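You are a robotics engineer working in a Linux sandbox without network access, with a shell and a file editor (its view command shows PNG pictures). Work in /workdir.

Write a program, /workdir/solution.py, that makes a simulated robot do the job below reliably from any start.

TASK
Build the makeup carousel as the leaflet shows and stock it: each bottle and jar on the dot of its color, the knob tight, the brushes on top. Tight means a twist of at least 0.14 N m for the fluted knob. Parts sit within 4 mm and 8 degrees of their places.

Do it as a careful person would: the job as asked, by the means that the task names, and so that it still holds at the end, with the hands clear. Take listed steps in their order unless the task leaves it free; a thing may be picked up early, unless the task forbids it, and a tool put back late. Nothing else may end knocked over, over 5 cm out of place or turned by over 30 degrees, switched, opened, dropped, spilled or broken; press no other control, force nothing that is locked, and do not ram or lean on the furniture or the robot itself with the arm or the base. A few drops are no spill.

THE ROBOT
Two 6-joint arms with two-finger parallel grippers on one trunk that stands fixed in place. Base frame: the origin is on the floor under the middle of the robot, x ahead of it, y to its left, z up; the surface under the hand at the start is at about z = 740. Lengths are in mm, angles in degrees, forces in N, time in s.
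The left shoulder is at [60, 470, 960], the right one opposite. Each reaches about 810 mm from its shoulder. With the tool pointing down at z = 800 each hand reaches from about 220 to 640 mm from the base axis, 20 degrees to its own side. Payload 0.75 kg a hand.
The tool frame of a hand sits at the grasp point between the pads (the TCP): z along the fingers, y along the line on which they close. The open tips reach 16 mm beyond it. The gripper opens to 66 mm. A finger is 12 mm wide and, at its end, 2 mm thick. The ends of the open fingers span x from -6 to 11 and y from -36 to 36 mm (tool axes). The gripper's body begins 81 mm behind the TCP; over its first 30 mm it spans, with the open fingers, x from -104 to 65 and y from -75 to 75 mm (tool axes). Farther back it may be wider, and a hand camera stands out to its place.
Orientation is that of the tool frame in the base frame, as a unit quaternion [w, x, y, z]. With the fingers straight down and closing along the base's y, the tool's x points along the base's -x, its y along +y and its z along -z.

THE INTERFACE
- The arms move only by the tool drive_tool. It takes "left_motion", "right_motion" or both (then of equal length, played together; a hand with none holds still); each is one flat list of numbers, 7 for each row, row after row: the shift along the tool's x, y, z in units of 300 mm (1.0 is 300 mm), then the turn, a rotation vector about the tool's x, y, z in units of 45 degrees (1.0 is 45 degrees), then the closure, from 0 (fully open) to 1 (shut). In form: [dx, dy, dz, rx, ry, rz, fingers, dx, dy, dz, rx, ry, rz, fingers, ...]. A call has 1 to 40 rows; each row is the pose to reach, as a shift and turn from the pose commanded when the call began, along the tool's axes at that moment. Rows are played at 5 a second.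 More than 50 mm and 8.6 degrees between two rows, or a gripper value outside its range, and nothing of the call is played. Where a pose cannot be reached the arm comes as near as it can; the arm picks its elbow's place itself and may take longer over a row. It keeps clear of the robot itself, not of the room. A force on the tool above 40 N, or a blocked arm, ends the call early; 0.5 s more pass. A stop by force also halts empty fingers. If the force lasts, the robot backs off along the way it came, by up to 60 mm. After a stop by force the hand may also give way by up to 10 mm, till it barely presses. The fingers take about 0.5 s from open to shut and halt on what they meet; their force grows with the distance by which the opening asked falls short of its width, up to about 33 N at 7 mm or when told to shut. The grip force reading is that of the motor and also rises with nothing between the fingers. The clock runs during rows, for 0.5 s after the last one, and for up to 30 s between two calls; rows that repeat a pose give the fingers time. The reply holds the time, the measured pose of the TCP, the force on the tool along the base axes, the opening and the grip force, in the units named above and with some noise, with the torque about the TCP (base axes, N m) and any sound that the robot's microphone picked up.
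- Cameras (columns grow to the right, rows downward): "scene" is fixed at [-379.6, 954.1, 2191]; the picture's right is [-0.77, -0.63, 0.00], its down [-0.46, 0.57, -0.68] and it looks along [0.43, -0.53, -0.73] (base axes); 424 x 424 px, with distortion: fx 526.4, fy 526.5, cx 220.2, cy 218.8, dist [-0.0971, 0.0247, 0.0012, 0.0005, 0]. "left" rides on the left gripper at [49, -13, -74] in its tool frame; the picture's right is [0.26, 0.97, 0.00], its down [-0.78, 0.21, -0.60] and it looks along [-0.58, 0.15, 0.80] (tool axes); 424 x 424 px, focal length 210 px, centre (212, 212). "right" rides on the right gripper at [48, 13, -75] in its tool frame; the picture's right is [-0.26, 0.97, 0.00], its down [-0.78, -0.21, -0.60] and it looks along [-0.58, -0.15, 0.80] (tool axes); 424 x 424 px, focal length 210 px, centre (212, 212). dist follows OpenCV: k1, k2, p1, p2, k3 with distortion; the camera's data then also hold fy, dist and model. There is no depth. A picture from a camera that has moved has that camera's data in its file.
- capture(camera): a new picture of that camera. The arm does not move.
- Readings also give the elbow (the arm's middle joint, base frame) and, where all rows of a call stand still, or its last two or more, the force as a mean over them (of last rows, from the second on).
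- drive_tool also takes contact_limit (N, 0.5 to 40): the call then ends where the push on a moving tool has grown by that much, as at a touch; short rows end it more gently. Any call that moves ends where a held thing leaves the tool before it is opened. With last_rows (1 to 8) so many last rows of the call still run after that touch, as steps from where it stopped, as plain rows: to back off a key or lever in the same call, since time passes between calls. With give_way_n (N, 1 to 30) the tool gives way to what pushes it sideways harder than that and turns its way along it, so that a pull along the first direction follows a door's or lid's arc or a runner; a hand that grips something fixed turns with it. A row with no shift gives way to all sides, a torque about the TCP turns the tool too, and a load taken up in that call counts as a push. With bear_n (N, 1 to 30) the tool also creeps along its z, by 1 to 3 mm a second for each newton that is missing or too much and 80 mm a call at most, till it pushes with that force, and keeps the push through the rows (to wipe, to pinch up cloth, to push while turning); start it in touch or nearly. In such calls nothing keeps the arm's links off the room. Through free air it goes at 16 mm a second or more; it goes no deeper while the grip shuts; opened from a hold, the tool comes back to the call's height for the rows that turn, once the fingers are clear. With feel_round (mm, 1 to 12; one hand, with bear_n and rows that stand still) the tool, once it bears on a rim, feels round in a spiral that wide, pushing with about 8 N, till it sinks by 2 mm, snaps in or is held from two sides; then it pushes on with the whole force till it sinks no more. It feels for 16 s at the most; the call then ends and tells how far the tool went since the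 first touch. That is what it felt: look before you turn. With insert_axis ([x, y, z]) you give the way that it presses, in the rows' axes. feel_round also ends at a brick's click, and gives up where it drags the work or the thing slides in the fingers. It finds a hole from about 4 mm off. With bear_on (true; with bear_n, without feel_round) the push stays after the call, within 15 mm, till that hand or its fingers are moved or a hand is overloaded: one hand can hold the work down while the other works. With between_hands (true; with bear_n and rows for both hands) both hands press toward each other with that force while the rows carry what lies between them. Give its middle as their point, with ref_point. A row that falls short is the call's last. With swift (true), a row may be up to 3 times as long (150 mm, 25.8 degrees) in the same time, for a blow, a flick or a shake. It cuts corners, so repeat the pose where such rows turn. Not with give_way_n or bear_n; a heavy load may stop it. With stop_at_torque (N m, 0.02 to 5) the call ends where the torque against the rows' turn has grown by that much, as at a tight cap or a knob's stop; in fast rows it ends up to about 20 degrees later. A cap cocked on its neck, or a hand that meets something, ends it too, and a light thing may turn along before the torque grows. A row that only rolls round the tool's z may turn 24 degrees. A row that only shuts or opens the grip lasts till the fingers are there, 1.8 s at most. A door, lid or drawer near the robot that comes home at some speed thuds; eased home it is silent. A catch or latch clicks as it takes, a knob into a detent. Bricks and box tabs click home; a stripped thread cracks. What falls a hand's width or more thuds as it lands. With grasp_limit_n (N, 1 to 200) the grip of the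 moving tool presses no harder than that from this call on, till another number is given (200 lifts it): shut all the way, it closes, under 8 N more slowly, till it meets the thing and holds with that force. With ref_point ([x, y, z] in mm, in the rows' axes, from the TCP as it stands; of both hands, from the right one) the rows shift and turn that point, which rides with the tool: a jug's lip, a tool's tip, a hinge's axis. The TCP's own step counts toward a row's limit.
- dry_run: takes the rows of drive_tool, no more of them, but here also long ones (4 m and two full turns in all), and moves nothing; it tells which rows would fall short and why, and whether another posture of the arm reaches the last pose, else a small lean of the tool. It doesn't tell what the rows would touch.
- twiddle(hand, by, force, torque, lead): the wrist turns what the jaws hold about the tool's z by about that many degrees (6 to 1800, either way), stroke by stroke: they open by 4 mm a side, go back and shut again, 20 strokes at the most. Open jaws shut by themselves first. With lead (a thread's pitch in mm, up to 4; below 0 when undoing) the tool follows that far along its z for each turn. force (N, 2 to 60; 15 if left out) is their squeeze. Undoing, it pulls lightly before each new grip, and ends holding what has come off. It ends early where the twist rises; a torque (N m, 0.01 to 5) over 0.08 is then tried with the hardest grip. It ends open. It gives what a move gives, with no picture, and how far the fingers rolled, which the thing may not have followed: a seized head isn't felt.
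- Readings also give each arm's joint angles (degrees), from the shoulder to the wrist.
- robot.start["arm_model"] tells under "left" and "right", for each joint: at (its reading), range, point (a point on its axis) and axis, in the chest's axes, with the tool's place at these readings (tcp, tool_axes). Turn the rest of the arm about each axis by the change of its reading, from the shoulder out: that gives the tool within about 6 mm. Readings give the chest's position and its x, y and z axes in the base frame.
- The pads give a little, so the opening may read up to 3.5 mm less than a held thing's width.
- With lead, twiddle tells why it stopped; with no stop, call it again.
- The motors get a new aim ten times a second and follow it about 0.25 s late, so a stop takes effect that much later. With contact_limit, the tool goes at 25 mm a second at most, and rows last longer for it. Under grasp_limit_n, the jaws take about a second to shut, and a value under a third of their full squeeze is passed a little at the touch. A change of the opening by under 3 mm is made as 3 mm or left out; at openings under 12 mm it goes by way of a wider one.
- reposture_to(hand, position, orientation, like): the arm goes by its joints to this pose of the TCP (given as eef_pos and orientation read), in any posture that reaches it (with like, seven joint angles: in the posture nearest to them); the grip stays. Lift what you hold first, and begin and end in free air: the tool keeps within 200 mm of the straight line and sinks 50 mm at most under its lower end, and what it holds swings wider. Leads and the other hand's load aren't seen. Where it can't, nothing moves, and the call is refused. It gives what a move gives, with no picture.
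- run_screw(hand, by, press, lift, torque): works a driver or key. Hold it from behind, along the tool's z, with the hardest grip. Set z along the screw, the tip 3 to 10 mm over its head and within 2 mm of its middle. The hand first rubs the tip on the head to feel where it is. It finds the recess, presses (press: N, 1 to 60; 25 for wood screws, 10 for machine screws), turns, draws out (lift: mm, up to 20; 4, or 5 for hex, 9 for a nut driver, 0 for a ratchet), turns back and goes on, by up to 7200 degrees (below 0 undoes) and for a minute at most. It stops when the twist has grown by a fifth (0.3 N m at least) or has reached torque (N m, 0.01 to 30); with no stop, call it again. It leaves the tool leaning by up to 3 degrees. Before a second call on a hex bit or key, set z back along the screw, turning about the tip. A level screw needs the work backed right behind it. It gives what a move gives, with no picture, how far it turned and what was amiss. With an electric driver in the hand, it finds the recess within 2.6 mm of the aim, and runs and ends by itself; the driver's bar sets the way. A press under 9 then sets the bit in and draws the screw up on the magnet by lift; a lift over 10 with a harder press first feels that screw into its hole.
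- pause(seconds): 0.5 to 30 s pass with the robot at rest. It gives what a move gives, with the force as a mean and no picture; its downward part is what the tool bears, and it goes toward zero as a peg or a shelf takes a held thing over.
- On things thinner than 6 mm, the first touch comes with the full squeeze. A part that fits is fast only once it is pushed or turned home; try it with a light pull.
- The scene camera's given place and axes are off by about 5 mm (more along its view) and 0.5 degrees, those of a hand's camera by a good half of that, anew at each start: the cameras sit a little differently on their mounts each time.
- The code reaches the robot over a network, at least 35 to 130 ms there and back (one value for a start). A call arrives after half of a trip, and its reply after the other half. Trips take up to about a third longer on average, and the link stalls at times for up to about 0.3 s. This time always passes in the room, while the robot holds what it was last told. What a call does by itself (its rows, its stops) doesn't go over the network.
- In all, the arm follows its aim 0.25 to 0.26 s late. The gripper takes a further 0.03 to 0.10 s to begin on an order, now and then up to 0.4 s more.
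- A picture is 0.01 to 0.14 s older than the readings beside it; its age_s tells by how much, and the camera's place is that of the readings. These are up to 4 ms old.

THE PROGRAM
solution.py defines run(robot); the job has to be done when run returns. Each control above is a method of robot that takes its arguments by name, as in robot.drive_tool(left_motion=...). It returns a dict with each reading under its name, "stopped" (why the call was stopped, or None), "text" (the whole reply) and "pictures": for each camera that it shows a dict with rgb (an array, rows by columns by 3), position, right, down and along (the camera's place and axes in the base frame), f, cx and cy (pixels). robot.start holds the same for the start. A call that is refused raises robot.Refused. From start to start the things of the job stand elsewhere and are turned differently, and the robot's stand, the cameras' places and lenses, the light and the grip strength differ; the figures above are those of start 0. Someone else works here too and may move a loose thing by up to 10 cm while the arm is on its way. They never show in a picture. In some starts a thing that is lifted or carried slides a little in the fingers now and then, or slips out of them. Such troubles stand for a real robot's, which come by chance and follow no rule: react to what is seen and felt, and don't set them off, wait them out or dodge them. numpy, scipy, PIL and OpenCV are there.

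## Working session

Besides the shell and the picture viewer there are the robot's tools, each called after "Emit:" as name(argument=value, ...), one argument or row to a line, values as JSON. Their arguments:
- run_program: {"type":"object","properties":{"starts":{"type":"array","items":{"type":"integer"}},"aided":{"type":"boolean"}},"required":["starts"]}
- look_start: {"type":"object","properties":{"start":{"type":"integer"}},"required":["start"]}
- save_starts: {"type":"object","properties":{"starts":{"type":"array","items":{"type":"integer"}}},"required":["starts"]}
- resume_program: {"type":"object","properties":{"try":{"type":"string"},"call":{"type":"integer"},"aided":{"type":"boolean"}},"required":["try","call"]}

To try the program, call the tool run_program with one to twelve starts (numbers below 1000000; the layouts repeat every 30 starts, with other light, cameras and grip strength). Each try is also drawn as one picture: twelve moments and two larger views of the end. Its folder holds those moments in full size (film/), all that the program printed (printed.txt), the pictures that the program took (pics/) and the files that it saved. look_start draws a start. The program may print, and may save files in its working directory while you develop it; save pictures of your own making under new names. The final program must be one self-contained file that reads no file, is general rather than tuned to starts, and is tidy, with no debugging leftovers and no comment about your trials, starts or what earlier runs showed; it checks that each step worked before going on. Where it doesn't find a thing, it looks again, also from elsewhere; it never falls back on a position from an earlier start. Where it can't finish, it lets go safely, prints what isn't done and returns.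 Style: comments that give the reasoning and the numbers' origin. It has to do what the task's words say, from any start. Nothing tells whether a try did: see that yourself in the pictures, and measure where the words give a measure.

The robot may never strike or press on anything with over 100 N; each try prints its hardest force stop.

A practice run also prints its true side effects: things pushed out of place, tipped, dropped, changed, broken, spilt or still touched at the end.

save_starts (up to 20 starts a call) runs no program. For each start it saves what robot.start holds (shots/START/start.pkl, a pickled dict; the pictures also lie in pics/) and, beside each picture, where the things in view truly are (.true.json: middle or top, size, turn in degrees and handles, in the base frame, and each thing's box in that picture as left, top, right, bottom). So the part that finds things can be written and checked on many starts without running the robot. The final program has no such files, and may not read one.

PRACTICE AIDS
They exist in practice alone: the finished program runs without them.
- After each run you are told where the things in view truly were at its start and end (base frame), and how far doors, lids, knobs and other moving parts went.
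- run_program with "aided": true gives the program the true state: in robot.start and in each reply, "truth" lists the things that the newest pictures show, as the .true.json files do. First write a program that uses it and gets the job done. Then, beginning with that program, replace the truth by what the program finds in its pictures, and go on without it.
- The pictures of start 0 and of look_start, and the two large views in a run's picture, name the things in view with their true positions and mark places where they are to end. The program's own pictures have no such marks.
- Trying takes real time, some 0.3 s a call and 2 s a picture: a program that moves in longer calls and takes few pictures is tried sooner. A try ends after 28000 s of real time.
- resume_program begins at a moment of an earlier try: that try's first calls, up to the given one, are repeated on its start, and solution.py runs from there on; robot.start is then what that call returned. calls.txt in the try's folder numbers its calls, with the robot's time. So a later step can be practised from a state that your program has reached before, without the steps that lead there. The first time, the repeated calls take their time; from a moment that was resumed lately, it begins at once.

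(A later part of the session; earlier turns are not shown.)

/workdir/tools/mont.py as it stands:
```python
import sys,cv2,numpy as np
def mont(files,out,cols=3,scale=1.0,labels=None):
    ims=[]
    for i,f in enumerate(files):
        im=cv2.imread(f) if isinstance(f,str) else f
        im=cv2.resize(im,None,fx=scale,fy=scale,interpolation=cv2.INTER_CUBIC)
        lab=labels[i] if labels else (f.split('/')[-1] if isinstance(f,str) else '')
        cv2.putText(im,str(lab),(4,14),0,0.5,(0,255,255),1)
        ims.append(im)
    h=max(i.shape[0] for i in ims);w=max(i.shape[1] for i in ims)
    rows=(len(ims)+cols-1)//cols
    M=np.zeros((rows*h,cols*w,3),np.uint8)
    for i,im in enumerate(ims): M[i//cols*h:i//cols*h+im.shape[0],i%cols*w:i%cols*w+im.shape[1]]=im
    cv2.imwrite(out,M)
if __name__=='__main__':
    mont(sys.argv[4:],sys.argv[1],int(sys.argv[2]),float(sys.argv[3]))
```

```bash
cd /workdir; cat src/j_plan.py
```

```text
# ------------------------------------------------------------------------------- planning

TRAVEL_Z = TABLE_Z + 145   # over the tallest loose thing, wherever someone may have put it
BRACE_GAP = 18
TILTS = (0, 10, 20, 28, 36, 44, 50, 53, 56, -12, -24)
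TOPPLED_TILTS = (40, 50, 60, 75, 90, 105, 120, 135, 145)   # from the part's axis, like TILTS

# A way to move a thing: the arm, the tool's pose in the thing's frame, how wide the thing is
# there, and how far the fingers open to take it.
Plan = collections.namedtuple("Plan", "cost arm grasp width opening")


def leaning(position, yaw, tilt):
    """A tool that points down, and tilt degrees toward yaw. Its camera is on the opposite side."""
    return pose(position, turn(2, yaw) @ turn(1, -tilt) @ POINTING_DOWN)


def facing(point, yaw, tilt, distance):
    """A leaning tool whose camera sees a point from some distance, a little short of the fingertips."""
    return leaning(point, yaw, tilt) @ pose(np.array([0.33, 0, -0.94]) * distance + (-48, 0, 75))


def turns(period):
    return range(0, 360, period or 15)


def moved_balls(T, balls):
    return np.c_[carry(T, balls[:, :3]), balls[:, 3]]


def room_between(these, those):
    """The least distance between two sets of balls, in space or in a plane."""
    return (np.linalg.norm(these[:, None, :-1] - those[:, :-1], axis=-1) - these[:, -1:] - those[:, -1]).min()


def within_reach(side, T):
    """The pose T, drawn toward the shoulder as far as the arm needs."""
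    wrist = T[:3, 3] - T[:3, 2] * HAND - SHOULDER[side]
    excess = norm(wrist[:2]) - np.sqrt(max(590 ** 2 - wrist[2] ** 2, 0))
    return shifted(T, -max(excess, 0) * unit(wrist * (1, 1, 0)))


class Planner:
    """Chooses grasps and ways that the arms can reach and that touch nothing."""

    def __init__(self, world, arms):
        self.world, self.arms = world, arms
        self.keep_clear = []   # discs (spot, radius) on which nothing is to be parked

    def nearer_arm(self, spot):
        return min(self.arms, key=lambda arm: norm(spot - SHOULDER[arm.side][:2]))

    def clearance(self, arm, q, gap, apart=(), load=None):
        """The room round an arm in a posture, and round its load (kind, pose in the tool's frame).
        apart lists the things and arms that don't count."""
        balls = arm.balls(q, gap)
        # The fingertips may come close to the table top; the rest of the hand may not.
        body = balls[balls[:, 3] > 0]
        least = min((body[:, 2] - body[:, 3]).min() - TABLE_Z, balls[:, 2].min() - TABLE_Z + 10)
        # The robot keeps clear of itself by its readings, not by where the hand truly is.
        least = min(least, room_to_stand(moved_balls(chain(arm.side, q)[0], hand_balls(arm.side, round(gap)))))
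        if load:
            balls = np.vstack([balls, moved_balls(arm.calibration.tool(q) @ load[1], load[0].balls)])
        for other in self.arms:
            if other is not arm and other not in apart:
                least = min(least, room_between(balls, other.balls(other.q, other.gap)) - 10)
        return min(least, self.world.clearance(balls, apart))

    def posture_cost(self, arm, T, lift, mass):
        """How awkward it is for an arm to come straight down to T from lift mm above."""
        if lean_of(T) < 118 or abs(T[2, 1]) > 0.5:   # the hand, or one of its fingers, would lie too low
            return np.inf
        postures = [arm.calibration.reading_for(raised(T, by)) for by in (0, lift)]
        cost = sum(strain(q) for q in postures) + (T[2, 1] / 0.25) ** 2
        return cost if cost < np.inf and gravity_load(arm.side, postures[0], mass)[1] < SHOULDER_LIMIT else np.inf

    def crowding(self, arm, T, gap, apart, least=2.5):
        """How close the hand comes to other things on its way down to T, as a cost."""
        room = min(self.clearance(arm, arm.reading_for(raised(T, by)), gap, [*apart, *self.arms]) for by in (3, 18, 35))
        return np.inf if room < least else 3 * max(0, 1 - room / 14) ** 2

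    def lift_over(self, seat):
        return max(TRAVEL_Z - seat.T[2, 3], seat.entry + 25, 35)

    def grasps(self, arm, thing, seat):
        """The tool's poses, in a standing thing's frame, in which an arm might hold it: (cost, pose, width)."""
        grip = thing.kind.grip
        tilts = [tilt for tilt in TILTS if tilt >= grip.tilt - 24 or seat.host is None]
        for point, yaw, tilt in itertools.product(grip.points, turns(grip.period), tilts):
            if not grip.period:   # one of the turns is to point straight away from the shoulder
                yaw += heading(carry(thing.T, point)[:2] - SHOULDER[arm.side][:2]) - yaw_of(thing.T)
            # A tool that leans backward hides the seat from its camera. A deep grip is the safer.
            cost = (max(tilt, 0) / 40) ** 2 + (min(tilt - grip.tilt * bool(seat.host), 0) / 18) ** 2 + 2 * (tilt > 45)
            cost += 0.1 * (point[2] - grip.points[0][2])
            # At the very end of the reach, the fingers' last millimetres have to do.
            yield cost, leaning(point, yaw, tilt) @ pose(-PAD - UP * 4 * (tilt > 45)), grip.width

    def toppled_grasps(self, arm, thing):
        """The same for a thing that has fallen over. A tool that slants toward its foot can then also
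        hold it upright. Where it is round, the tool may lean sideways, with a shallower grip."""
        kind, down = thing.kind, heading(-thing.T[2, :2])
        for cost, z, period in ((0, kind.grip.points[0][2], kind.grip.period), (0.5, BELLY[kind], kind.period)):
            sideways = range(0, 360, 20) if thing.inverted else (0,) if period else (0, -20, 20)
            for aside, tilt, way in itertools.product(sideways, TOPPLED_TILTS, (1, -1)):
                grasp = leaning((0, 0, z), down + aside + 90 - 90 * way, tilt * way)
                grasp = grasp @ pose(-PAD - UP * 3 * bool(aside or thing.inverted))
                if lean_of(thing.T @ grasp) > 118:
                    width = kind.width(grasp) if cost else kind.grip.width
                    hand = moved_balls(grasp, hand_balls(arm.side, round(width) + 3))
                    if (kind.shape.distance(hand[:, :3]) - hand[:, 3]).min() > 0:
                        yield cost, grasp, width

    def plan(self, thing, seat, lift=None):
        """The cheapest way to take a thing to a seat, or None. With lift, it only rises so far."""
        options, known, mass = [], {}, thing.kind.mass
        spare = 13 if thing.kind is DIVIDER else 16 if thing.lies else 22

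        def cached(function, arm, T, *more):
            key = (function, arm, *np.round(T[:3].ravel(), 2), more[0])
            if key not in known:
                known[key] = function(arm, T, *more)
            return known[key]

        for arm in self.arms:
            for cost, grasp, width in self.toppled_grasps(arm, thing) if thing.lies else self.grasps(arm, thing, seat):
                T = thing.T @ grasp
                cost += sum(3 * np.exp(-(norm(offset(T, tried)) / 22) ** 2) for tried in thing.tried)
                cost += self.posture_cost(arm, T, lift or max(TRAVEL_Z - thing.T[2, 3], 35), mass)
                if thing.kind is FOOT:   # it is best pushed with a pad, not dragged by their friction
                    cost += 1.5 - 1.5 * abs(T[:2, 1] @ unit(seat.T[:2, 3] - thing.spot))
                if cost < np.inf:
                    for end in (seat.turned(by).T @ grasp for by in turns(seat.period)):
                        total = cost + 1.5 * cached(self.posture_cost, arm, end, lift or self.lift_over(seat), mass)
                        if total < np.inf:
                            options.append((Plan(total, arm, grasp, width, min(OPEN, width + spare)), T, end))
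        best = None
        for plan, T, end in sorted(options, key=lambda option: option[0].cost):
            if best and plan.cost >= best.cost:
                break
            cost = plan.cost + cached(self.crowding, plan.arm, T, plan.opening, [thing])
            if cost < (best.cost if best else np.inf):
                cost += cached(self.crowding, plan.arm, end, plan.width + 9, [thing])
                if cost < (best.cost if best else np.inf):
                    best = plan._replace(cost=cost)
        return best

    def best_turn(self, arm, seat, lift=None):
        """The seat, turned so that the arm best brings what it holds there; None if it can't."""
        thing, offers = arm.held, []
        for by in turns(seat.period):
            turned = seat.turned(by)
            T = turned.T @ inverse(thing.local)
            cost = 1.5 * self.posture_cost(arm, T, lift or self.lift_over(seat), arm.mass)
            if cost < np.inf:   # the grip's own error may use up the plan's margin
                offers.append((cost + self.crowding(arm, T, arm.width + 9, [thing], least=0), turned))
        cost, turned = min(offers, key=lambda offer: offer[0], default=(np.inf, None))
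        return turned if cost < np.inf else None

    def viewpoint(self, arm, point, distance, turned):
        """A pose from which an arm's camera sees a point from above, some distance away. The hand
        is turned by about so many degrees from pointing away from its shoulder."""
        outward, offers = heading(point[:2] - SHOULDER[arm.side][:2]), []
        for yaw, tilt, farther in itertools.product(range(-180, 180, 30), (-20, -5, 10, 25), (0, 50)):
            T = facing(point, yaw, tilt, distance + farther)
            T = raised(T, max(0, TRAVEL_Z + 20 - T[2, 3]))
            cost = (wrap(yaw - turned - outward) / 60) ** 2 + (tilt / 30) ** 2 + farther / 25
            offers.append((cost + strain(arm.calibration.reading_for(T)), T))
        for cost, T in sorted(offers, key=lambda offer: offer[0]):
            if cost < np.inf and self.clearance(arm, arm.reading_for(T), OPEN, self.arms) > 15:
                return T
        return within_reach(arm.side, leaning((*point[:2], TRAVEL_Z + 110), outward, 30))

    def lookout(self, helper, arm, seat):
        """A pose from which a helper sees the face of the divider that an arm holds over a seat, all
        the way down, or None."""
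        swept = np.vstack([arm.balls(arm.reading_for(raised(arm.T, -by)), arm.gap) for by in (0, 60, 120)])
        point, offers = carry(seat.T, (-10, 0, 105)), []
        for yaw, tilt, distance in itertools.product(turns(0), (20, 35, 50), (230, 280, 330)):
            T, edge_on = facing(point, yaw, tilt, distance), np.cos(np.radians(yaw - yaw_of(seat.T))) ** 2
            if edge_on < 0.7:
                cost = 3 * edge_on + ((tilt - 35) / 20) ** 2 + distance / 80
                offers.append((cost + strain(helper.calibration.reading_for(T)), T))
        for cost, T in sorted(offers, key=lambda offer: offer[0]):
            if cost < np.inf:
                q = helper.reading_for(T)
                if self.clearance(helper, q, OPEN) > 25 and room_between(helper.balls(q, OPEN), swept) > 35:
                    return T
        return None

    def brace(self, arm):
        """How an arm can pinch the outer end of a divider, clear of a hand that turns the knob:
        the divider and the tool's pose in its frame."""
        def profile(balls):
            return np.c_[np.linalg.norm(balls[:, :2], axis=1), balls[:, 2:]]

        on_knob = raised(self.world.one(DECK).T, DECK_FLOOR + 29) @ leaning((0, 0, 0), 0, 0) @ pose(-PAD)
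        swept, offers = hand_balls(arm.side, 40), []
        for divider, tilt in itertools.product(self.world.all(DIVIDER), range(10, 55, 5)):
            grasp = leaning((36, 0, 42), 0, -tilt) @ pose(-PAD)
            postures = [arm.calibration.reading_for(divider.T @ grasp @ pose((0, 0, -back))) for back in (0, 35, 70)]
            cost = sum(strain(q) for q in postures)
            if cost < np.inf:
                room = min(self.clearance(arm, q, BRACE_GAP, [divider, *self.arms]) for q in postures)
                balls = moved_balls(inverse(on_knob), arm.balls(postures[0], BRACE_GAP))
                spare = room_between(profile(balls), profile(swept))
                if room > 3 and spare > 8:
                    offers.append((cost + 10 / room + 30 / spare, divider, grasp))
        if not offers:
            raise Trouble("the %s hand cannot hold the carousel" % arm.side)
        return min(offers, key=lambda offer: offer[0])[1:]

    def route(self, arm, goal):
        """Readings that take an arm, with what it holds, up, over everything and down to a pose."""
        load = arm.held and (arm.held.kind, arm.held.local)
        lowest = hand_balls(arm.side, round(arm.gap))
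        lowest = np.vstack([lowest, moved_balls(load[1], load[0].balls)]) if load else lowest

        def room(q):
            return self.clearance(arm, q, arm.gap, [arm.held], load)

        def over(T, height):
            balls = moved_balls(T, lowest)
            return within_reach(arm.side, raised(T, max(0, height - (balls[:, 2] - balls[:, 3]).min())))

        offers = []
        for height, inward in itertools.product(TRAVEL_Z + np.array([0, 30, 60, 95, 130]), (0, 60, 120)):
            a, b = over(arm.T, height), over(goal, height)
            across = swing(arm.reading_for(a), arm.reading_for(b))
            if inward:   # a swing bulges away from the shoulder; this draws its middle in
                middle = arm.calibration.tool((across[0] + across[-1]) / 2)
                drawn = shifted(middle, inward * unit((SHOULDER[arm.side] - middle[:3, 3]) * (1, 1, 0)))
                drawn = arm.calibration.reading_for(drawn)
                if strain(drawn) == np.inf:
                    continue
                bend = np.sin(np.pi * eased(len(across)))
                across = list(across + np.outer(bend, drawn - (across[0] + across[-1]) / 2))
            readings = across
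            if norm(offset(arm.T, a)) > 4:
                readings = arm.straight(arm.T, a, 30) + readings
            if norm(offset(b, goal)) > 0.1:
                readings = readings + arm.straight(b, goal, 30)
            between = [(p + q) / 2 for p, q in zip(across, across[1:])]
            offers.append((min(room(q) for q in across + between), readings))
            if offers[-1][0] > 14:
                break
        least, readings = max(offers, key=lambda offer: offer[0])
        if least < 4:
            raise Trouble("no free way for the %s arm" % arm.side)
        return readings

    def parking(self, thing, mover, taker, avoid=()):
        """Seats on the bare table, the best first, that one arm reaches and another reaches with ease."""
        spots = np.mgrid[220:660:15.0, -640:640:15.0].reshape(2, -1).T
        discs = [t.disc for t in self.world.loose() if t is not thing] + [*self.keep_clear, *avoid]
        room = np.min([np.linalg.norm(spots - at, axis=1) - radius for at, radius in discs], 0)
        room = np.minimum(room, self.world.table.room(spots) + 15) - thing.kind.radius
        spots, room = spots[room > 28], room[room > 28]
        costs = np.maximum(0, 1 - room / 70) * 3 + np.linalg.norm(spots - thing.spot, axis=1) / 400
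        # Next to a wall, the hand has no room to turn.
        costs += np.maximum(0, 1 - self.world.table.read(self.world.table.open, spots) / 170) * 10
        for arm, far in ((mover, 620), (taker, 530)):
            reach = np.linalg.norm(spots - SHOULDER[arm.side][:2], axis=1)
            costs += (np.maximum(0, reach - far) ** 2 + np.maximum(0, 280 - reach) ** 2) / 45 ** 2
        seats = []
        for spot in spots[np.argsort(costs)]:
            if all(norm(spot - seat.T[:2, 3]) > 40 for seat in seats) and len(seats) < 10:
                seats.append(Seat(None, upright(*spot, TABLE_Z)))
        return seats

    def stowage(self, thing, seat=None, avoid=()):
        """A plan and a parking place, off the discs to avoid, where a thing then stands; or None.
        With a seat, an arm has to be able to take it on from there to that."""
        mover = self.nearer_arm(thing.spot)
        for taker in self.arms[::-1] if seat else [mover]:
            for parking in self.parking(thing, mover, taker, avoid):
                plan = self.plan(thing, parking)
                with thing.supposed(parking.T):
                    if plan and (not seat or self.plan(thing, seat)):
                        return plan, parking
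        return None

    def relaying(self, thing):
        """Like stowage, for a toppled thing that cannot be stood up from where it is: it is laid
        on its side in the open, with its foot pointing away from an arm or across that arm's way."""
        mover, flat = self.nearer_arm(thing.spot), thing.T
        if thing.inverted:
            flat = raised(TOPPLED[thing.kind][0][1][0], TABLE_Z)
        middle = carry(flat, UP * thing.kind.height / 2) * (1, 1, 0)
        for parking, across in itertools.product(self.parking(thing, mover, mover), (90, -90, 180)):
            at = parking.T[:3, 3] * (1, 1, 0)
            across += heading(at - SHOULDER[mover.side]) - heading(flat[:2, 2])
            parking = Seat(None, shifted(spun(flat, across, middle), at - middle), 360 * bool(thing.kind.period))
            plan = self.plan(thing, parking)
            with thing.supposed(parking.T):
                if plan and self.stowage(thing):
                    return plan, parking
        return None

    def site(self):
        """Where to build: a spot that both arms reach well and that few things have to leave.
        Returns it and these things, and keeps the foot's way there clear from now on."""
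        foot, offers = self.world.one(FOOT), []
        for spot in [foot.spot, *np.mgrid[310:480:10.0, -160:100:10.0].reshape(2, -1).T]:
            left, right = (norm(spot - SHOULDER[side][:2]) for side in ("left", "right"))
            # The right arm sets most parts and needs to point straight down over the middle.
            cost = (max(0, right - 520) / 22) ** 2 + (max(0, left - 580) / 35) ** 2
            if spot[0] < 310 or right > 545 or cost > 25 or self.world.table.room(spot) < FOOT.radius - 5:
                continue
            lane = np.linspace(foot.spot, spot, 12)
            blockers = []
            for t in self.world.loose():
                beside_lane = np.linalg.norm(lane - t.spot, axis=1).min() - t.kind.radius - FOOT.radius
                beside_rim = norm(spot - t.spot) - t.kind.radius - TURNTABLE.radius
                # The ring and the turntable are gone by the time the carousel is wide. The knob
                # and the brushes are taken from beside it when it is tall.
                needed = -np.inf if t.kind in (RING, TURNTABLE) else 45 if t.kind in (KNOB, BRUSH) else 22
                if t is not foot and (beside_lane < 8 + t.kind.height / 8 or beside_rim < needed):
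                    blockers.append(t)
                    cost += {EMPTY_RACK: np.inf, TURNTABLE: 6, DECK: 3}.get(t.kind, 1)
            discs = [(at, FOOT.radius) for at in lane] + [(spot, TURNTABLE.radius + 25)]
            offers.append((cost + norm(spot - foot.spot) / 300, spot, discs, blockers))
        cost, *choice = min(offers, key=lambda offer: offer[0], default=(np.inf,))
        if cost == np.inf:
            raise Trouble("no room for the carousel within reach of both arms")
        spot, self.keep_clear, blockers = choice
        return spot, blockers
```

```bash
cd /workdir; cat src/i_world.py
```

```text
# ------------------------------------------------------------------------- the world model

class Thing:
    """A part and where it is: on the table, on another thing, or in a hand (its parent)."""

    def __init__(self, kind, T, parent=None):
        self.kind = kind
        self.seat = None   # where it has been built in
        self.home = None   # for a part that cannot stand by itself: where it can be put back
        self.lean = np.eye(4)   # how it leans there, off the pose T in which the fingers will have it
        self.origin = None   # where on the table it was last taken from
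        self.tried = []    # the tool's poses in which it could not be taken
        self.put(T, parent)

    def put(self, T, parent=None):
        self.parent = parent
        self.local = T if parent is None else inverse(parent.T) @ T

    @contextlib.contextmanager
    def supposed(self, T):
        """For planning ahead: meanwhile it is taken to be at T."""
        before = self.parent, self.local
        self.put(T)
        yield
        self.parent, self.local = before

    def slide(self, T):
        """Moves it toward a pose as far as it goes by sliding and turning on what it rests on."""
        level = unturned(self.T)
        d = offset(self.T @ level, T @ level)
        self.put(shifted(spun(self.T, d[5]), (*d[:2], 0)), self.parent)

    @property
    def name(self):
        return self.kind.name

    @property
    def T(self):
        return self.local if self.parent is None else self.parent.T @ self.local

    @property
    def spot(self):
        return self.T[:2, 3]

    @property
    def lies(self):
        return lean_of(self.T) > 45

    @property
    def inverted(self):
        return lean_of(self.T) > 135

    @property
    def ball(self):
        """The middle and the radius of a ball that holds it."""
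        return carry(self.T, UP * self.kind.height / 2), np.hypot(self.kind.radius, self.kind.height / 2)

    @property
    def disc(self):
        """The middle and the radius of the patch of table that it takes up."""
        middle, radius = self.ball
        return middle[:2], radius if self.lies else self.kind.radius

    def depth(self, T):
        """How far the fingertips of a tool at T reach below its top."""
        return carry(self.T, self.kind.balls[:, :3])[:, 2].max() - carry(T, PAD)[2] + 9


class Seat(collections.namedtuple("Seat", "host local period entry guide play chamfer",
                                  defaults=(0, 0.0, None, 1.3, 6.5))):
    """A place where a part is to go: its pose on a host (None for the table), after what turn the
    part fits again (0: any), how far above the seat it first touches, the thing to aim by, from
    how far aside the part still finds its way in, and how deep it may sink on a miss."""

    @property
    def T(self):
        return self.local if self.host is None else self.host.T @ self.local

    @property
    def inside(self):
        """Below this height, the part is past the chamfers."""
        return self.entry - min(self.chamfer, self.entry / 2)

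    def turned(self, degrees):
        return self._replace(local=self.local @ upright(0, 0, 0, degrees))


class Table:
    """Where the table top is bare, as two pictures at least show, and where something tall stands."""
    CELL = 5.0
    CORNER = np.array([100.0, -850.0])

    def __init__(self, pictures, things):
        cells = np.moveaxis(np.mgrid[:170, :340], 0, -1) * self.CELL + self.CORNER
        votes = np.zeros(cells.shape[:2], int)
        for p in pictures:
            points = carry(inverse(p.camera), np.insert(cells, 2, TABLE_Z, axis=-1))
            pixels = p.project(points)
            shown = p.shows(pixels) & (points[..., 2] > 50)
            u, v = np.moveaxis(np.rint(pixels).astype(int) * shown[..., None], -1, 0)
            votes += shown & (likeness(p.tints[v, u], "table") > 0.5)
        known = np.any([np.linalg.norm(cells - t.spot, axis=-1) < t.kind.radius + 12 for t in things], 0)
        speck = np.ones((3, 3), np.uint8)
        other = cv2.morphologyEx((~known & (votes < 2)).astype(np.uint8), cv2.MORPH_OPEN, speck)
        # Toward the robot the table just ends. Elsewhere the leaflet or a wall stands in the way.
        tall = (~known & (votes < 1) & ((cells[..., 0] > 480) | (cells[..., 1] < -560))).astype(np.uint8)
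        tall = cv2.morphologyEx(tall, cv2.MORPH_OPEN, np.ones((7, 7), np.uint8))
        self.bare, self.open = (cv2.distanceTransform(1 - m, cv2.DIST_L2, 5) * self.CELL for m in (other, tall))

    def read(self, layer, points):
        i = np.clip(np.rint((points[..., :2] - self.CORNER) / self.CELL).astype(int), 0, np.array(layer.shape) - 1)
        return layer[i[..., 0], i[..., 1]]

    def room(self, spots):
        """How far the table reaches round each spot."""
        return self.read(self.bare, spots)

    def distance(self, points):
        """How far points are from the walls and the leaflet, which is 270 mm high."""
        apart = self.read(self.open, points)
        return np.where(points[:, 1] < -560, apart, np.maximum(apart, points[:, 2] - 1020))


def room_to_stand(balls):
    """How far balls are from the robot's plate, and from the wide foot and the tower of each arm.
    The sizes are those at which dry_run finds the way barred."""
    x, y, z, radius = balls.T
    off_axis = np.hypot(x - 60, np.abs(y) - 470)
    parts = ((x - 172, z - 835), (off_axis - 109, z - 895), (off_axis - 76, z - 1020))
    return (np.max(parts, 1) - radius).min()


class World:
    """All that is known of the things on the table."""

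    def __init__(self):
        self.things = []
        self.table = None

    def loose(self):
        return [t for t in self.things if t.parent is None]

    def clearance(self, balls, apart=(), enough=30.0):
        """The least distance between balls and anything but the table top and the things apart."""
        least = min(enough, room_to_stand(balls), (self.table.distance(balls[:, :3]) - balls[:, 3]).min())
        for thing in self.things:
            if thing not in apart:
                middle, radius = thing.ball
                near = balls[np.linalg.norm(balls[:, :3] - middle, axis=1) - balls[:, 3] < radius + least]
                if len(near):
                    gaps = thing.kind.shape.distance(carry(inverse(thing.T @ thing.lean), near[:, :3])) - near[:, 3]
                    least = min(least, gaps.min())
        return least

    def one(self, kind):
        return self.all(kind)[0]

    def all(self, kind):
        return [t for t in self.things if t.kind is kind]

    def riders(self, thing):
        return [t for t in self.things if t.parent is thing]

    def shape(self, thing):
        """What a thing is looked for by. The rack is mostly hidden by its dividers, so they count
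        too. So does the turntable's column, which is much nearer to a camera above."""
        if thing.kind is EMPTY_RACK:
            return rack_shape([t.local @ t.lean for t in self.riders(thing)])
        if any(t.kind is COLUMN and t.seat for t in self.riders(thing)):
            return thing.kind.shape.joined(COLUMN.shape, FLOOR)
        return thing.kind.shape

    def in_the_way(self, thing, camera):
        """The shapes, with their poses in the camera's frame, that may hide some of a thing."""
        def cone(t):
            middle, radius = t.ball
            ray = middle - camera[:3, 3]
            return unit(ray), np.arcsin(min(1.0, radius / norm(ray)))

        (way, width), back = cone(thing), inverse(camera)
        return [(t.kind.shape, back @ t.T) for t in self.things
                if t is not thing and not (t.parent is thing and thing.kind is EMPTY_RACK)
                and np.arccos(np.clip(cone(t)[0] @ way, -1, 1)) < cone(t)[1] + width]

    def best_views(self, thing, pictures):
        weights = [thing.kind.colour_score(p, thing.spot[None], 2)[1][0] for p in pictures]
        return [pictures[i] for i in np.argsort(weights)[::-1] if weights[i] > 0.1]

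    def find_turn(self, thing, pictures, turns, span, pivot=None):
        """Gives a thing the one of some turns at which its edges best agree with the pictures."""
        poses = [spun(thing.T, by, pivot) for by in turns]
        if pictures and len(poses) > 1:
            shape = self.shape(thing)
            scores = [[score for score, _ in p.search(shape, inverse(p.camera) @ poses, span)] for p in pictures]
            thing.put(poses[np.sum(scores, 0).argmax()], thing.parent)

    def find_rest(self, divider, pictures, rests):
        """Gives a divider the one of some rests that the pictures show. Returns whether they show any."""
        poses, scores = [divider.home.T @ rest @ lean for rest, lean in rests], 0
        for p in pictures:
            results = p.search(DIVIDER.shape, inverse(p.camera) @ poses, 1, self.in_the_way(divider, p.camera))
            scores += np.array([score for score, _ in results]) / len(pictures)
        scores[0] *= 1.1   # in doubt, it stands as it should
        if scores.max() < 7.5:   # of 12 at the most; its neighbours' edges alone give up to 7
            return False
        rest, divider.lean = rests[scores.argmax()]
        divider.put(divider.home.T @ rest, divider.parent)
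        return True

    def sight(self, thing, picture, span, spreads=(6, 6, 6, 2, 2, 5)):
        """Fits a thing to a picture, up to span pixels from where it is expected. The spreads of
        its pose hold in the base's axes."""
        shape, others = self.shape(thing), self.in_the_way(thing, picture.camera)
        expected = inverse(picture.camera) @ thing.T
        (_, start), = picture.search(shape, [expected], span, others)
        return picture.fit(shape, expected, firmness(spreads, unturned(thing.T)), others, start=start)

    def sight_among(self, thing, picture, poses, span, prior):
        """The best fit of a thing near any of many poses."""
        shape, others = self.shape(thing), self.in_the_way(thing, picture.camera)
        poses = inverse(picture.camera) @ poses
        results = picture.search(shape, poses, span, others)
        best = np.argsort([-score for score, _ in results])[:6]
        return max((picture.fit(shape, poses[i], prior, others, start=results[i][1]) for i in best), key=evidence)

    def locate(self, thing, pictures, least=0.2, lost=False):
        """Puts a thing where the pictures best show one on the table, if they do so with the least
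        merit. Returns whether they do. One that is lost may also have toppled."""
        kind, before, offers = thing.kind, thing.T, []
        others = [t for t in self.things if thing not in (t, t.parent)]
        taken = [(t.disc[0], t.kind.radius) for t in others if t.T[2, 3] < TABLE_Z + 30]
        if lost:   # a gold cap must not pass for the knob, nor the leaflet for the column
            pictures = [p.without(others) for p in pictures]
        ways = [(kind, [np.eye(4)])] + TOPPLED.get(kind, []) * lost + [(RACK, QUARTERS)] * (kind is EMPTY_RACK)
        for finder, rests in ways:
            turns = np.arange(0, max(kind.period, 1) if finder is kind else 90, min(6, 300 / kind.radius))
            spots = [(score, spot) for score, spot in finder.likely_spots(pictures, taken, 5, before[:2, 3])
                     if not lost or self.table.room(spot) > 12]
            for (score, spot), rest in itertools.product(spots, rests):
                if score > max(0.25, 0.6 * spots[0][0]):
                    thing.put(upright(*spot, TABLE_Z) @ rest)
                    views = self.best_views(thing, pictures)[:3]
                    self.find_turn(thing, views[:2], turns, finder.doubt, (*spot, 0))
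                    fits = [self.sight(thing, p, finder.doubt) for p in views]
                    merit = score * np.mean([fit.match for fit in fits] or [0]) ** 2
                    if merit < least:
                        continue
                    if lost:
                        thing.slide(views[0].camera @ fits[0].T)
                    if lost and kind in TOPPLED:
                        # Its edges alone hardly tell one end from the other. Its paints do, and
                        # that it cannot lie within a neighbour.
                        merit *= np.mean([p.paint_match(kind.shape, f.T, kind.height) for p, f in zip(views, fits)])
                        merit *= np.clip(1.3 + self.clearance(moved_balls(thing.T, kind.balls), [thing]) / 10, 0.1, 1)
                    offers.append((merit, thing.T))
        thing.put(max(offers, key=lambda offer: offer[0], default=(0, before))[1])
        return bool(offers)

    def search(self, kinds, pictures):
        """Starts anew, with a thing of each kind that the pictures show. Returns the kinds that they don't."""
        earlier, self.things, missing = {t.kind: t.T for t in self.things}, [], []
        for kind in kinds:
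            thing = Thing(kind, earlier.get(kind, np.eye(4)))
            if self.locate(thing, pictures):
                self.things.append(thing)
            else:
                missing.append(kind)
        return missing

    def colour_at(self, thing, points, pictures, solid=-1):
        """The tint at some points that lie on a thing, or within one of its solids."""
        seen = []
        for p in pictures:
            T = inverse(p.camera) @ thing.T
            pixels = p.project(carry(T, points))
            shown = p.shows(pixels) & (carry(T, points)[:, 2] > 30)
            shown &= thing.kind.shape.cast(points, inverse(T)[:3, 3], -0.4)[0] == solid
            for shape, where in self.in_the_way(thing, p.camera):
                shown &= shape.cast(carry(inverse(where) @ T, points), inverse(where)[:3, 3], -0.4)[0] < 0
            u, v = np.rint(pixels[shown]).astype(int).T
            seen += list(p.tints[v, u])
        if not seen:
            raise Trouble("a colour of the %s is not to be seen" % thing.name)
        return np.median(seen, 0)

    def dot_colour(self, at, pictures):
        return self.colour_at(self.one(TURNTABLE), np.c_[polygon(6, at), np.full(24, FLOOR + 0.5)], pictures)

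    def body_colour(self, thing, pictures):
        heights = np.linspace(0.2, 0.6, 4) * thing.kind.height
        points = np.vstack([np.c_[polygon(0.55 * thing.kind.radius), np.full(24, z)] for z in heights])
        return self.colour_at(thing, points, self.best_views(thing, pictures), 0)

    def tell_twins_apart(self, pictures):
        """Taken alone, a tan bottle in the shade is like a brown one in the light. Their difference is surer."""
        for kinds in TWINS:
            twins = [self.one(kind) for kind in kinds]
            for kind, thing in zip(kinds, by_paint(kinds, twins, [self.body_colour(t, pictures) for t in twins])):
                thing.kind = kind

    def refine(self, pictures, own_fingers):
        """Fits the calibrations and the places of the things to the edges in all pictures."""
        views = {t: self.best_views(t, pictures) for t in self.things}
        for rough in (True, False):
            sightings = [Sighting(p.calibration, p.q, t, self.sight(t, p, t.kind.doubt if rough else 1))
                         for t in views for p in views[t]]
            places = {t: t.T for t in self.things}
            adjust(own_fingers + [s for s in sightings if s.fit.match > 0.55], places)
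            for thing, T in places.items():
                thing.put(upright(*T[:2, 3], TABLE_Z, yaw_of(T)))

    def unpack_rack(self):
        """From now on, the dividers are things of their own."""
        rack = self.one(RACK)
        rack.kind = EMPTY_RACK
        for slot in RACK_SLOTS:
            self.things.append(Thing(DIVIDER, rack.T @ slot, rack))
            self.things[-1].home = Seat(rack, slot, 360, 16, rack)
```

```bash
cd /workdir; cat src/h_find.py; cat tools/rp.py; ls runs | tail -15
```

```text
# ------------------------------------------------------------------------ finding things

# Where the pads go on a part, how wide it is there, and the turns at which they lie flat on it
# (a period as for parts). The fingertips reach 9 mm lower than these points. With the tool's best
# tilt, its camera sees past the part's top to its foot.
Grip = collections.namedtuple("Grip", "points width period tilt", defaults=[0])


class Kind:
    """A sort of part. It looks the same after a turn by its period; 0 means that it is round.
    Its mass (kg) is what an arm has to bear, and its lead the point that enters its seat first."""

    def __init__(self, name, shape, radius, height, period=0, grip=None, mass=0.05, proxy=None, lead=(0, 0, 0)):
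        self.name, self.shape, self.radius, self.height, self.period = name, shape, radius, height, period
        self.grip, self.mass, self.lead = grip, mass, lead
        self.proxy = proxy or shape   # what its colours are looked for with
        self.doubt = 12 if proxy else 4   # px by which the colours alone may misplace it

    def balls(self):
        """Points all over it, as balls without a radius."""
        points = self.shape.edges(np.array([1e4, 0, 0]))[:, :3]
        low = points * (1, 1, 0)
        points = np.vstack([points, low, low * 0.5])
        _, first = np.unique(np.rint(points / (4 + self.radius / 7)), axis=0, return_index=True)
        return np.c_[points[first], np.zeros(len(first))]

    def width(self, grasp):
        """How wide it is between the pads of a tool that has this pose in its frame."""
        pads = carry(grasp, [PAD + (x, 0, z) for x in (-4, 0, 4) for z in (-4, 0, 4)])
        return 2e4 * self.shape.cast(pads, carry(grasp, (0, 1e4, 0)))[1].max()

    @functools.cache
    def pattern(self, slant):
        """Points on the part and on the table round it, with their paints and weights, for an eye
        that lies toward +x, slant degrees from straight above. They hold for any turn of the part."""
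        R = turn(1, slant)
        middle = UP * self.height / 2
        eye = middle + R[:, 2] * 420
        half = 1.25 * np.hypot(self.radius, self.height / 2 * R[0, 2]) + 8
        u, v = np.meshgrid(*[np.linspace(-half, half, 41)] * 2)
        rays = middle + np.outer(u, R[:, 0]) + np.outer(v, R[:, 1]) - eye
        ground = eye - rays * (eye[2] / rays[:, 2:])
        names = np.array([str(paint) for paint, _, _ in self.proxy.solids] + ["ground"])
        casts = [self.proxy.cast(ground @ turn(2, yaw), eye @ turn(2, yaw)) for yaw in (0, 30, 60, 90)]
        seen = np.array([names[which] for which, _ in casts])
        paints = np.where((seen == seen[0]).all(0), seen[0], "None")
        away = cv2.distanceTransform((seen == "ground").all(0).reshape(u.shape).astype(np.uint8), cv2.DIST_L2, 3)
        away = away.ravel() * half / 20
        paints[(paints == "ground") & ((away < 3) | (away > 8 + half / 20))] = "None"
        points = ground + casts[0][1][:, None] * (eye - ground)
        groups = {p: np.flatnonzero(paints == p) for p in sorted(set(paints) - {"None"})}
        shares = {p: np.sqrt(len(i)) for p, i in groups.items() if p != "ground"}
        shares["ground"] = 0.4 * sum(shares.values())
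        pattern = []
        for paint, i in groups.items():
            share = shares[paint] / sum(shares.values())
            i = i[np.random.RandomState(0).permutation(len(i))[:int(4 + 60 * share)]]
            pattern.append((paint, points[i], share))
        return pattern

    def colour_score(self, picture, spots, thinning=1):
        """For each spot on the table: how much the picture looks as if the part stood there
        (0 to 1), and how much that view counts."""
        camera = picture.camera
        back = inverse(camera)
        feet = np.c_[spots, np.full(len(spots), TABLE_Z)]
        to_eye = camera[:3, 3] - feet - UP * self.height / 2
        distance = np.linalg.norm(to_eye, axis=1)
        slants = 10 * np.rint(np.degrees(np.arccos(to_eye[:, 2] / distance)) / 10).astype(int)
        middles = carry(back, feet + UP * self.height / 2)
        in_view = (middles[:, 2] > 30) & (np.abs(middles[:, :2]).max(1) < middles[:, 2] + self.radius)
        score, cover = np.zeros((2, len(spots)))
        for slant in np.unique(slants[in_view & (slants <= 60)]):
            i = np.flatnonzero(in_view & (slants == slant))
            toward = unit(to_eye[i] * (1, 1, 0))
            axes = np.stack([toward, np.cross(UP, toward), toward * 0 + UP], 1) @ camera[:3, :3]
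            for paint, points, share in self.pattern(int(slant)):
                pixels = picture.project(carry(back, feet[i])[:, None] + points[::thinning] @ axes)
                shown = picture.shows(pixels)
                u, v = np.moveaxis(np.rint(pixels).astype(int) * shown[..., None], -1, 0)
                # A geometric mean over the paints, so that each of them has to be there.
                alike = ((likeness(picture.tints[v, u], paint) * shown).sum(1) + 0.03) / (shown.sum(1) + 0.1)
                score[i] += share * np.log(np.maximum(alike, 0.01))
                cover[i] += share * shown.mean(1)
        return np.exp(score) * (cover > 0), np.clip(2 * cover - 1, 0, 1) * np.minimum(350 / distance, 1.5) ** 2

    def likely_spots(self, pictures, taken=(), count=1, last=(0, 0)):
        """The spots on the table, clear of the (spot, radius) that are taken, where the pictures
        together best show the part: (score, spot). Its last known spot is looked at first."""
        def agreement(spots, thinning):
            scores, weights = np.moveaxis([self.colour_score(p, spots, thinning) for p in pictures], 1, 0)
            return (scores * weights).sum(0) / (weights.sum(0) + 0.03 * len(pictures))

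        def grid(middle, half, step):
            x, y = np.meshgrid(*(m + np.arange(-(h // step), h // step + 1) * step for m, h in zip(middle, half)))
            return np.c_[x.ravel(), y.ravel()]

        step = 4 + self.radius // 4
        spots = grid((455, 0), (305, 700), step)   # all that the arms reach of the table
        for at, radius in taken:
            spots = spots[np.linalg.norm(spots - at, axis=1) > self.radius + radius - 6]
        rough, found = agreement(spots, 4), []
        seeds = [last] if np.linalg.norm(spots - last, axis=1).min() < step else []
        for _ in range(count):
            seeds.append(spots[rough.argmax()])
            rough[np.linalg.norm(spots - seeds[-1], axis=1) < 2 * self.radius] = -1
        for spot in seeds:
            for _ in range(3):   # uphill, until the best spot is no longer at the grid's border
                near = grid(spot, (step, step), step / 5)
                scores = agreement(near, 1)
                spot, moved = near[scores.argmax()], np.abs(near[scores.argmax()] - spot).max()
                if moved < 0.7 * step:
                    break
            if all(norm(spot - other) > step / 4 for _, other in found):
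                found.append((scores.max(), spot))
        return sorted(found, key=lambda offer: -offer[0])


def lump(paint, radius, z0, z1):
    s = Shape()
    s.solid(paint, prism(polygon(radius), z0, z1))
    return s


def rack_proxy():
    s = lump("pink", 40, 30, 80)
    s.solid(None, prism(rectangle(104, 116), 0, 20))
    return s


FOOT = Kind("foot", foot_shape(), 75, 52, 0, Grip([(0, 0, 38)], 16, 0), 0.0)   # it is never lifted
RING = Kind("glide ring", ring_shape(), 28, 12, 0, Grip([(0, 0, 10.5)], 56, 0))
TURNTABLE = Kind("turntable", turntable_shape(), 113, 38, 360, Grip([(0, 0, 19)], 24, 90), 0.35)
JARS = [Kind(p + " jar", jar_shape(p), 20.5, 40.7, 0, Grip([(0, 0, 29)], 40.8, 0)) for p in ("yellow", "teal")]
LACQUERS = [Kind(p + " lacquer", lacquer_shape(p), 15, 74, 0, Grip([(0, 0, 56)], 16.2, 0)) for p in ("purple", "red")]
PERFUME = Kind("perfume", bottle_shape("blue", 45, 23.4, 56, "gold", 79), 26, 79, 180, Grip([(0, 0, 71)], 19, 0))
FOUNDATIONS = [Kind(p + " foundation", bottle_shape(p, 27.3, 27.3, 59.4, "black", 83), 20, 83, 90,
                    Grip([(0, 0, 75)], 19, 0)) for p in ("tan", "brown")]
COLUMN = Kind("column", column_shape(), 24, 122, 90, Grip([(0, 0, 82)], 46, 90), 0.1)
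DIVIDER = Kind("divider", divider_shape(), 44, 100, 360,
               Grip([(-16, 0, 80), (-20, 0, 88), (-30, 0, 92), (-34, 0, 96)], 4, 180, 13), lead=(-44, 0, 0))
DECK = Kind("deck", deck_shape(), 70, 20, 90, Grip([(*at, 17.5) for at in CUPS], 30, 0), 0.12)
KNOB = Kind("knob", knob_shape(), 14.8, 37, 0, Grip([(0, 0, 26)], 29.6, 0))
BRUSH = Kind("brush", brush_shape(), 17.3, 70, 0, Grip([(0, 0, 57)], 34.8, 0, 15))
RACK = Kind("rack", rack_shape(RACK_SLOTS), 70, 104, 180, proxy=rack_proxy())
EMPTY_RACK = Kind("rack", rack_shape(), 78, 20, 360, proxy=lump("rack", 52, 0, 20))
TWINS = [JARS, LACQUERS, FOUNDATIONS]   # pairs that differ by their paint alone
# In the order of the search: a thing that has the colours of another comes after it.
KIT = [TURNTABLE, FOOT, DECK, RACK, PERFUME, *LACQUERS, *JARS, *FOUNDATIONS[::-1], *[BRUSH] * 4, RING, COLUMN, KNOB]


def by_paint(kinds, pair, tints):
    """A pair of things or dots that have these tints, put in the order of two kinds."""
    paints = np.subtract(*(PAINTS[kind.name.split()[0]] for kind in kinds))
    # 1 if the tints differ just as the paints do, -1 if the other way round.
    sign = np.subtract(*tints) @ paints / (paints @ paints)
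    if abs(sign) < 0.3:
        raise Trouble("the colours of the %s and the %s look alike" % tuple(kind.name for kind in kinds))
    return pair if sign > 0 else pair[::-1]


QUARTERS = [upright(0, 0, 0, yaw) for yaw in range(0, 360, 90)]


def toppled(kind, paint, middles, height, rolls=(0,), slope=0):
    """How a part lies once it has fallen over. It is looked for by the paint that it has round a
    point, one of middles mm up its axis, which is then height mm above the table. Returns a kind
    that stands for this patch of paint, and the part's poses in that kind's frame."""
    patch = Kind(kind.name, kind.shape, height, 2 * height, proxy=lump(paint, 0.9 * height, 0, 1.8 * height))
    rests = [quarter @ pose(UP * height, turn(1, 90 - slope) @ turn(2, roll)) @ pose(-UP * middle)
             for quarter, roll, middle in itertools.product(QUARTERS, rolls, middles)]
    return patch, rests + [pose(UP * kind.height, turn(1, 180))] * (kind in SQUAT)


SQUAT = [*JARS, KNOB]   # these can also come to stand on their heads
TOPPLED = {PERFUME: [toppled(PERFUME, "blue", [28], 11.7, [90]), toppled(PERFUME, "blue", [28], 22.5)],
           COLUMN: [toppled(COLUMN, "white", [36, 66], 22.5, [0, 34, 56])],
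           KNOB: [toppled(KNOB, "gold", [24], 14.5)],
           BRUSH: [toppled(BRUSH, "bristle", [58], 16.6, slope=5)],
           **{kind: [toppled(kind, kind.name.split()[0], [middle], height)] for kinds, middle, height in
              ((JARS, 16, 20), (LACQUERS, 19, 15), (FOUNDATIONS, 30, 13.7)) for kind in kinds}}
# How far up its axis a toppled part can be held, if its usual grip is out of reach.
BELLY = {PERFUME: 28, COLUMN: 45, KNOB: 10, BRUSH: 20,
         **dict.fromkeys(JARS + LACQUERS, 18), **dict.fromkeys(FOUNDATIONS, 25)}


# ----------------------------------------------------------------------------- the survey

LANDMARKS = [FOOT, TURNTABLE, DECK, PERFUME, *LACQUERS, FOUNDATIONS[0]]   # the easiest to find by colour


def finger_sighting(pictures, gap):
    """Where the camera sits on its mount. The fingers are all that stays sharp in a mean picture."""
    first = pictures[0]
    mean = Picture(dict(first.data, rgb=np.mean([p.data["rgb"] for p in pictures], 0)), first.calibration, first.q)
    fit = mean.fit(fingers_shape(gap), inverse(camera_mount(first.calibration.side)),
                   firmness(Calibration.SPREAD[12:]), reaches=(24, 16, 10, 6, 4, 3, 2, 1.5, 1.5))
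    if fit.match < 0.7:
        raise Trouble("a hand camera does not show its fingers where they should be")
    return Sighting(first.calibration, first.q, None, fit)


def colour_sightings(pictures):
    """Rough bearings of the landmarks, picture by picture, for a first calibration."""
    sightings, places = [], {}
    for kind in LANDMARKS:
        found = [(*kind.likely_spots([p])[0], p) for p in pictures]
        scores, spots = np.array([f[0] for f in found]), np.array([f[1] for f in found])
        # Uncalibrated views of one thing lie up to some 60 mm apart.
        friends = (np.linalg.norm(spots[:, None] - spots, axis=2) < 60) & (scores > 0.5)
        group = np.flatnonzero(friends[(friends @ scores ** 4).argmax()])
        if len(group) < 2:
            continue
        places[kind] = upright(*spots[group].mean(0), TABLE_Z)
        for i in group:
            p = found[i][2]
            T = inverse(p.camera) @ upright(*spots[i], TABLE_Z)
            ray = unit(inverse(T)[:3, 3])
            info = np.zeros((6, 6))
            info[:3, :3] = (np.eye(3) - 0.99 * np.outer(ray, ray)) / 4.0 ** 2
            sightings.append(Sighting(p.calibration, p.q, kind, Fit(T, info, 1.0, 1.0)))
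    return sightings, places
"""replays the survey of a clean run from its saved pictures"""
from lib import *
import os
from PIL import Image
Eyes.log=lambda s,*a:None
Eyes.mark=lambda s,*a:None
def files(run):
    return sorted((f for f in glob.glob(f'/workdir/runs/{run}/pics/*.png') if 'scene' not in f),key=lambda f:int(os.path.basename(f).split('_')[0]))
def picture(f,cal):
    side='left' if 'left' in f else 'right';j=json.load(open(f[:-3]+'json'))
    R=Rotation.from_matrix(np.c_[j['right'],j['down'],j['along']]).as_matrix()
    q=Calibration(side).reading_for(pose(j['position'],R)@inverse(camera_mount(side)))
    p=Picture(dict(j,rgb=np.asarray(Image.open(f).convert('RGB'))),cal[side],q);p.file=f;p.cover_fingers(OPEN);return p
class FakeArm:
    def __init__(s,side): s.side=side;s.q=None
    def track(s,*a): pass
    def reading_for(s,T): return np.zeros(6)
def replay(run):
    fs=[f for f in files(run) if int(os.path.basename(f).split('_')[0])>0][:18]
    h=Eyes.__new__(Eyes);h.world=World();h.arms=[FakeArm('left'),FakeArm('right')];P=[]
    for a in h.arms: a.q=np.zeros(6)
    def tour(arm,aside=0):
        ps=[picture(f,{arm.side:arm.calibration}) for f in fs if arm.side in f];P.extend(ps);return ps
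    h.tour=tour
    try: h.survey(0);err=''
    except Trouble as e: err=str(e)
    del h.tour
    return h,P,err
051_start135
051_start136
051_start137
051_start138
051_start139
052_start140
052_start141
052_start142
052_start143
052_start144
052_start145
052_start146
052_start147
052_start148
052_start149
```

```bash
cd /workdir; cat runs/052_start140/printed.txt; ls runs/052_start140; ls runs/052_start140/pics | grep png | tail -70 | tr '\n' ' '; cat v/sheet.py; cat tools/lib.py
```

```text
Try 1 with the column: the column slipped out of the fingers.
Try 1 with the knob: the knob slipped out of the fingers.
Try 2 with the knob: the knob is not where it was.
Try 3 with the knob: the knob is not where it was.
Try 4 with the knob: the fingers missed the knob.
Try 5 with the knob: the fingers missed the knob.
Try 6 with the knob: the fingers missed the knob.
Try 7 with the knob: the fingers missed the knob.
Giving up: the knob would not go into its place.
Not done: the brush is not in its place; the brush is not in its place; the brush is not in its place; the brush is not in its place; the knob is not in its place; the knob is not tight.
calls.txt
film
film.png
pics
printed.txt
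solution.py
528_left.png 529_right.png 530_left.png 536_left.png 538_left.png 541_left.png 551_left.png 556_left.png 559_left.png 564_right.png 566_right.png 575_left.png 576_right.png 577_left.png 581_left.png 591_left.png 596_left.png 599_left.png 604_right.png 606_right.png 619_left.png 620_right.png 621_left.png 627_left.png 629_left.png 634_left.png 643_left.png 649_left.png 652_left.png 657_right.png 659_right.png 671_left.png 672_right.png 673_left.png 679_left.png 690_left.png 696_left.png 702_left.png 705_left.png 711_right.png 714_right.png 722_right.png 725_right.png 727_right.png 730_right.png 735_left.png 737_left.png 748_left.png 752_left.png 755_left.png 758_left.png 761_left.png 764_left.png 766_left.png 769_left.png 772_left.png 776_left.png 778_left.png 787_left.png 790_left.png 793_left.png 796_left.png 806_left.png 809_left.png 813_left.png 816_left.png 825_left.png 828_left.png 831_left.png 833_left.png import sys,glob,numpy as np,cv2,os
run,a,b=sys.argv[1],int(sys.argv[2]),int(sys.argv[3]);size=int(sys.argv[4]) if len(sys.argv)>4 else 240
fs=sorted((f for f in glob.glob(f'/workdir/runs/{run}/pics/*.png') if 'scene' not in f),key=lambda f:int(os.path.basename(f).split('_')[0]))
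fs=[f for f in fs if a<=int(os.path.basename(f).split('_')[0])<=b]
T=[]
for f in fs:
    im=cv2.resize(cv2.imread(f),(size,size),interpolation=cv2.INTER_AREA);cv2.putText(im,os.path.basename(f)[:-4],(3,14),0,.5,(0,0,255),1);T.append(im)
w=1700//size;T+=[T[0]*0]*(-len(T)%w)
cv2.imwrite('/workdir/v/a.png',np.vstack([np.hstack(T[i:i+w]) for i in range(0,len(T),w)]))
import sys,pickle,glob,time,json
sys.path.insert(0,'/workdir/tools')
from mont import mont
exec(compile(''.join(open(f).read() for f in sorted(glob.glob('/workdir/src/*.py'))),'/workdir/v/all.py','exec'))
open('/workdir/v/all.py','w').write(''.join(open(f).read() for f in sorted(glob.glob('/workdir/src/*.py'))))
np.set_printoptions(linewidth=200,suppress=True,precision=2)
def draw(p,items,size=620,box=None,gamma=.8):
    px=np.vstack([p.outline(m[s],T)[0] for sh,T in items for m,s in [p.visible(sh,T)]]+[np.zeros((0,2))])
    if box is None: c=(px.min(0)+px.max(0))/2;r=(px.max(0)-px.min(0)).max()/2+8
    else: c=np.array(box[:2],float);r=box[2]
    z=size/2/r;M=np.array([[z,0,size/2-z*c[0]],[0,z,size/2-z*c[1]]])
    im=cv2.warpAffine((255*(np.asarray(p.data['rgb'])[...,::-1]/255)**gamma).astype('u1'),M,(size,size),flags=cv2.INTER_CUBIC)
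    for q in px: cv2.circle(im,tuple(np.rint((q*z+M[:,2])*16).astype(int)),14,(0,0,255),-1,cv2.LINE_AA,4)
    return im
def survey_pictures(L):
    cal={s:Calibration(s) for s in SHOULDER};P=[];S0=[]
    for side in cal:
        S=[s for s in L["shots"] if s[0]==side];d=dict(S[0][3]["pictures"][side]);d["rgb"]=np.mean([s[3]["pictures"][side]["rgb"] for s in S],0)
        f=Picture(d,None,None).fit(fingers_shape(S[0][2]),inverse(camera_mount(side)),firmness(Calibration.SPREAD[12:]),reaches=(24,16,10,6,4,3,2,1.5,1.5))
        S0.append(Sighting(cal[side],S[0][1],None,f))
    adjust(S0,{})
    for side,q,gap,r in L["shots"]:
        p=Picture(r["pictures"][side],cal[side],q);p.cover_fingers(gap);P.append(p)
    return cal,P,S0
def load(run):
    f=open(f'/workdir/runs/{run}/log.pkl','rb');x=pickle.load(f);n=int(run.split('start')[1])
    if isinstance(x,dict): return dict(x,n=n)
    L=dict(log=[x],states={},base=0,n=n)
    while 1:
        try: x=pickle.load(f)
        except Exception: return L
        L['states'].update(x) if isinstance(x,dict) else L['log'].append(x)
def truth(L):
    out={}
    for n,kw,r in L['log']:
        for t in r.get('truth') or []: out[(t['name'],*t['centre'])]=t
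    return list(out.values())
exec(open('/workdir/dev/spy.py').read())
def state(run,key): return load_state(load(run)['states'][key][1],None)
def shots(run,h=None):
    """{call number: Picture} with the calibration of the run's last state"""
    L=load(run);h=h or load_state(list(L['states'].values())[-1][1],None);cal={a.side:a.calibration for a in h.arms};out={};last=L['log'][0][2]
    for i,(n,kw,r) in enumerate(L['log']):
        if n=='capture' and kw['camera']!='scene':
            s=kw['camera'];p=Picture(r['pictures'][s],cal[s],read_joints(s,last));p.gap=last[s+'_finger_gap'];p.cover_fingers(p.gap);out[i+L['base']]=p
        elif 'time' in r and 'left_eef_pos' in r: last=r
    return out
def bgr(p): return np.asarray(p.data['rgb'])[...,::-1].astype('u1').copy()
```

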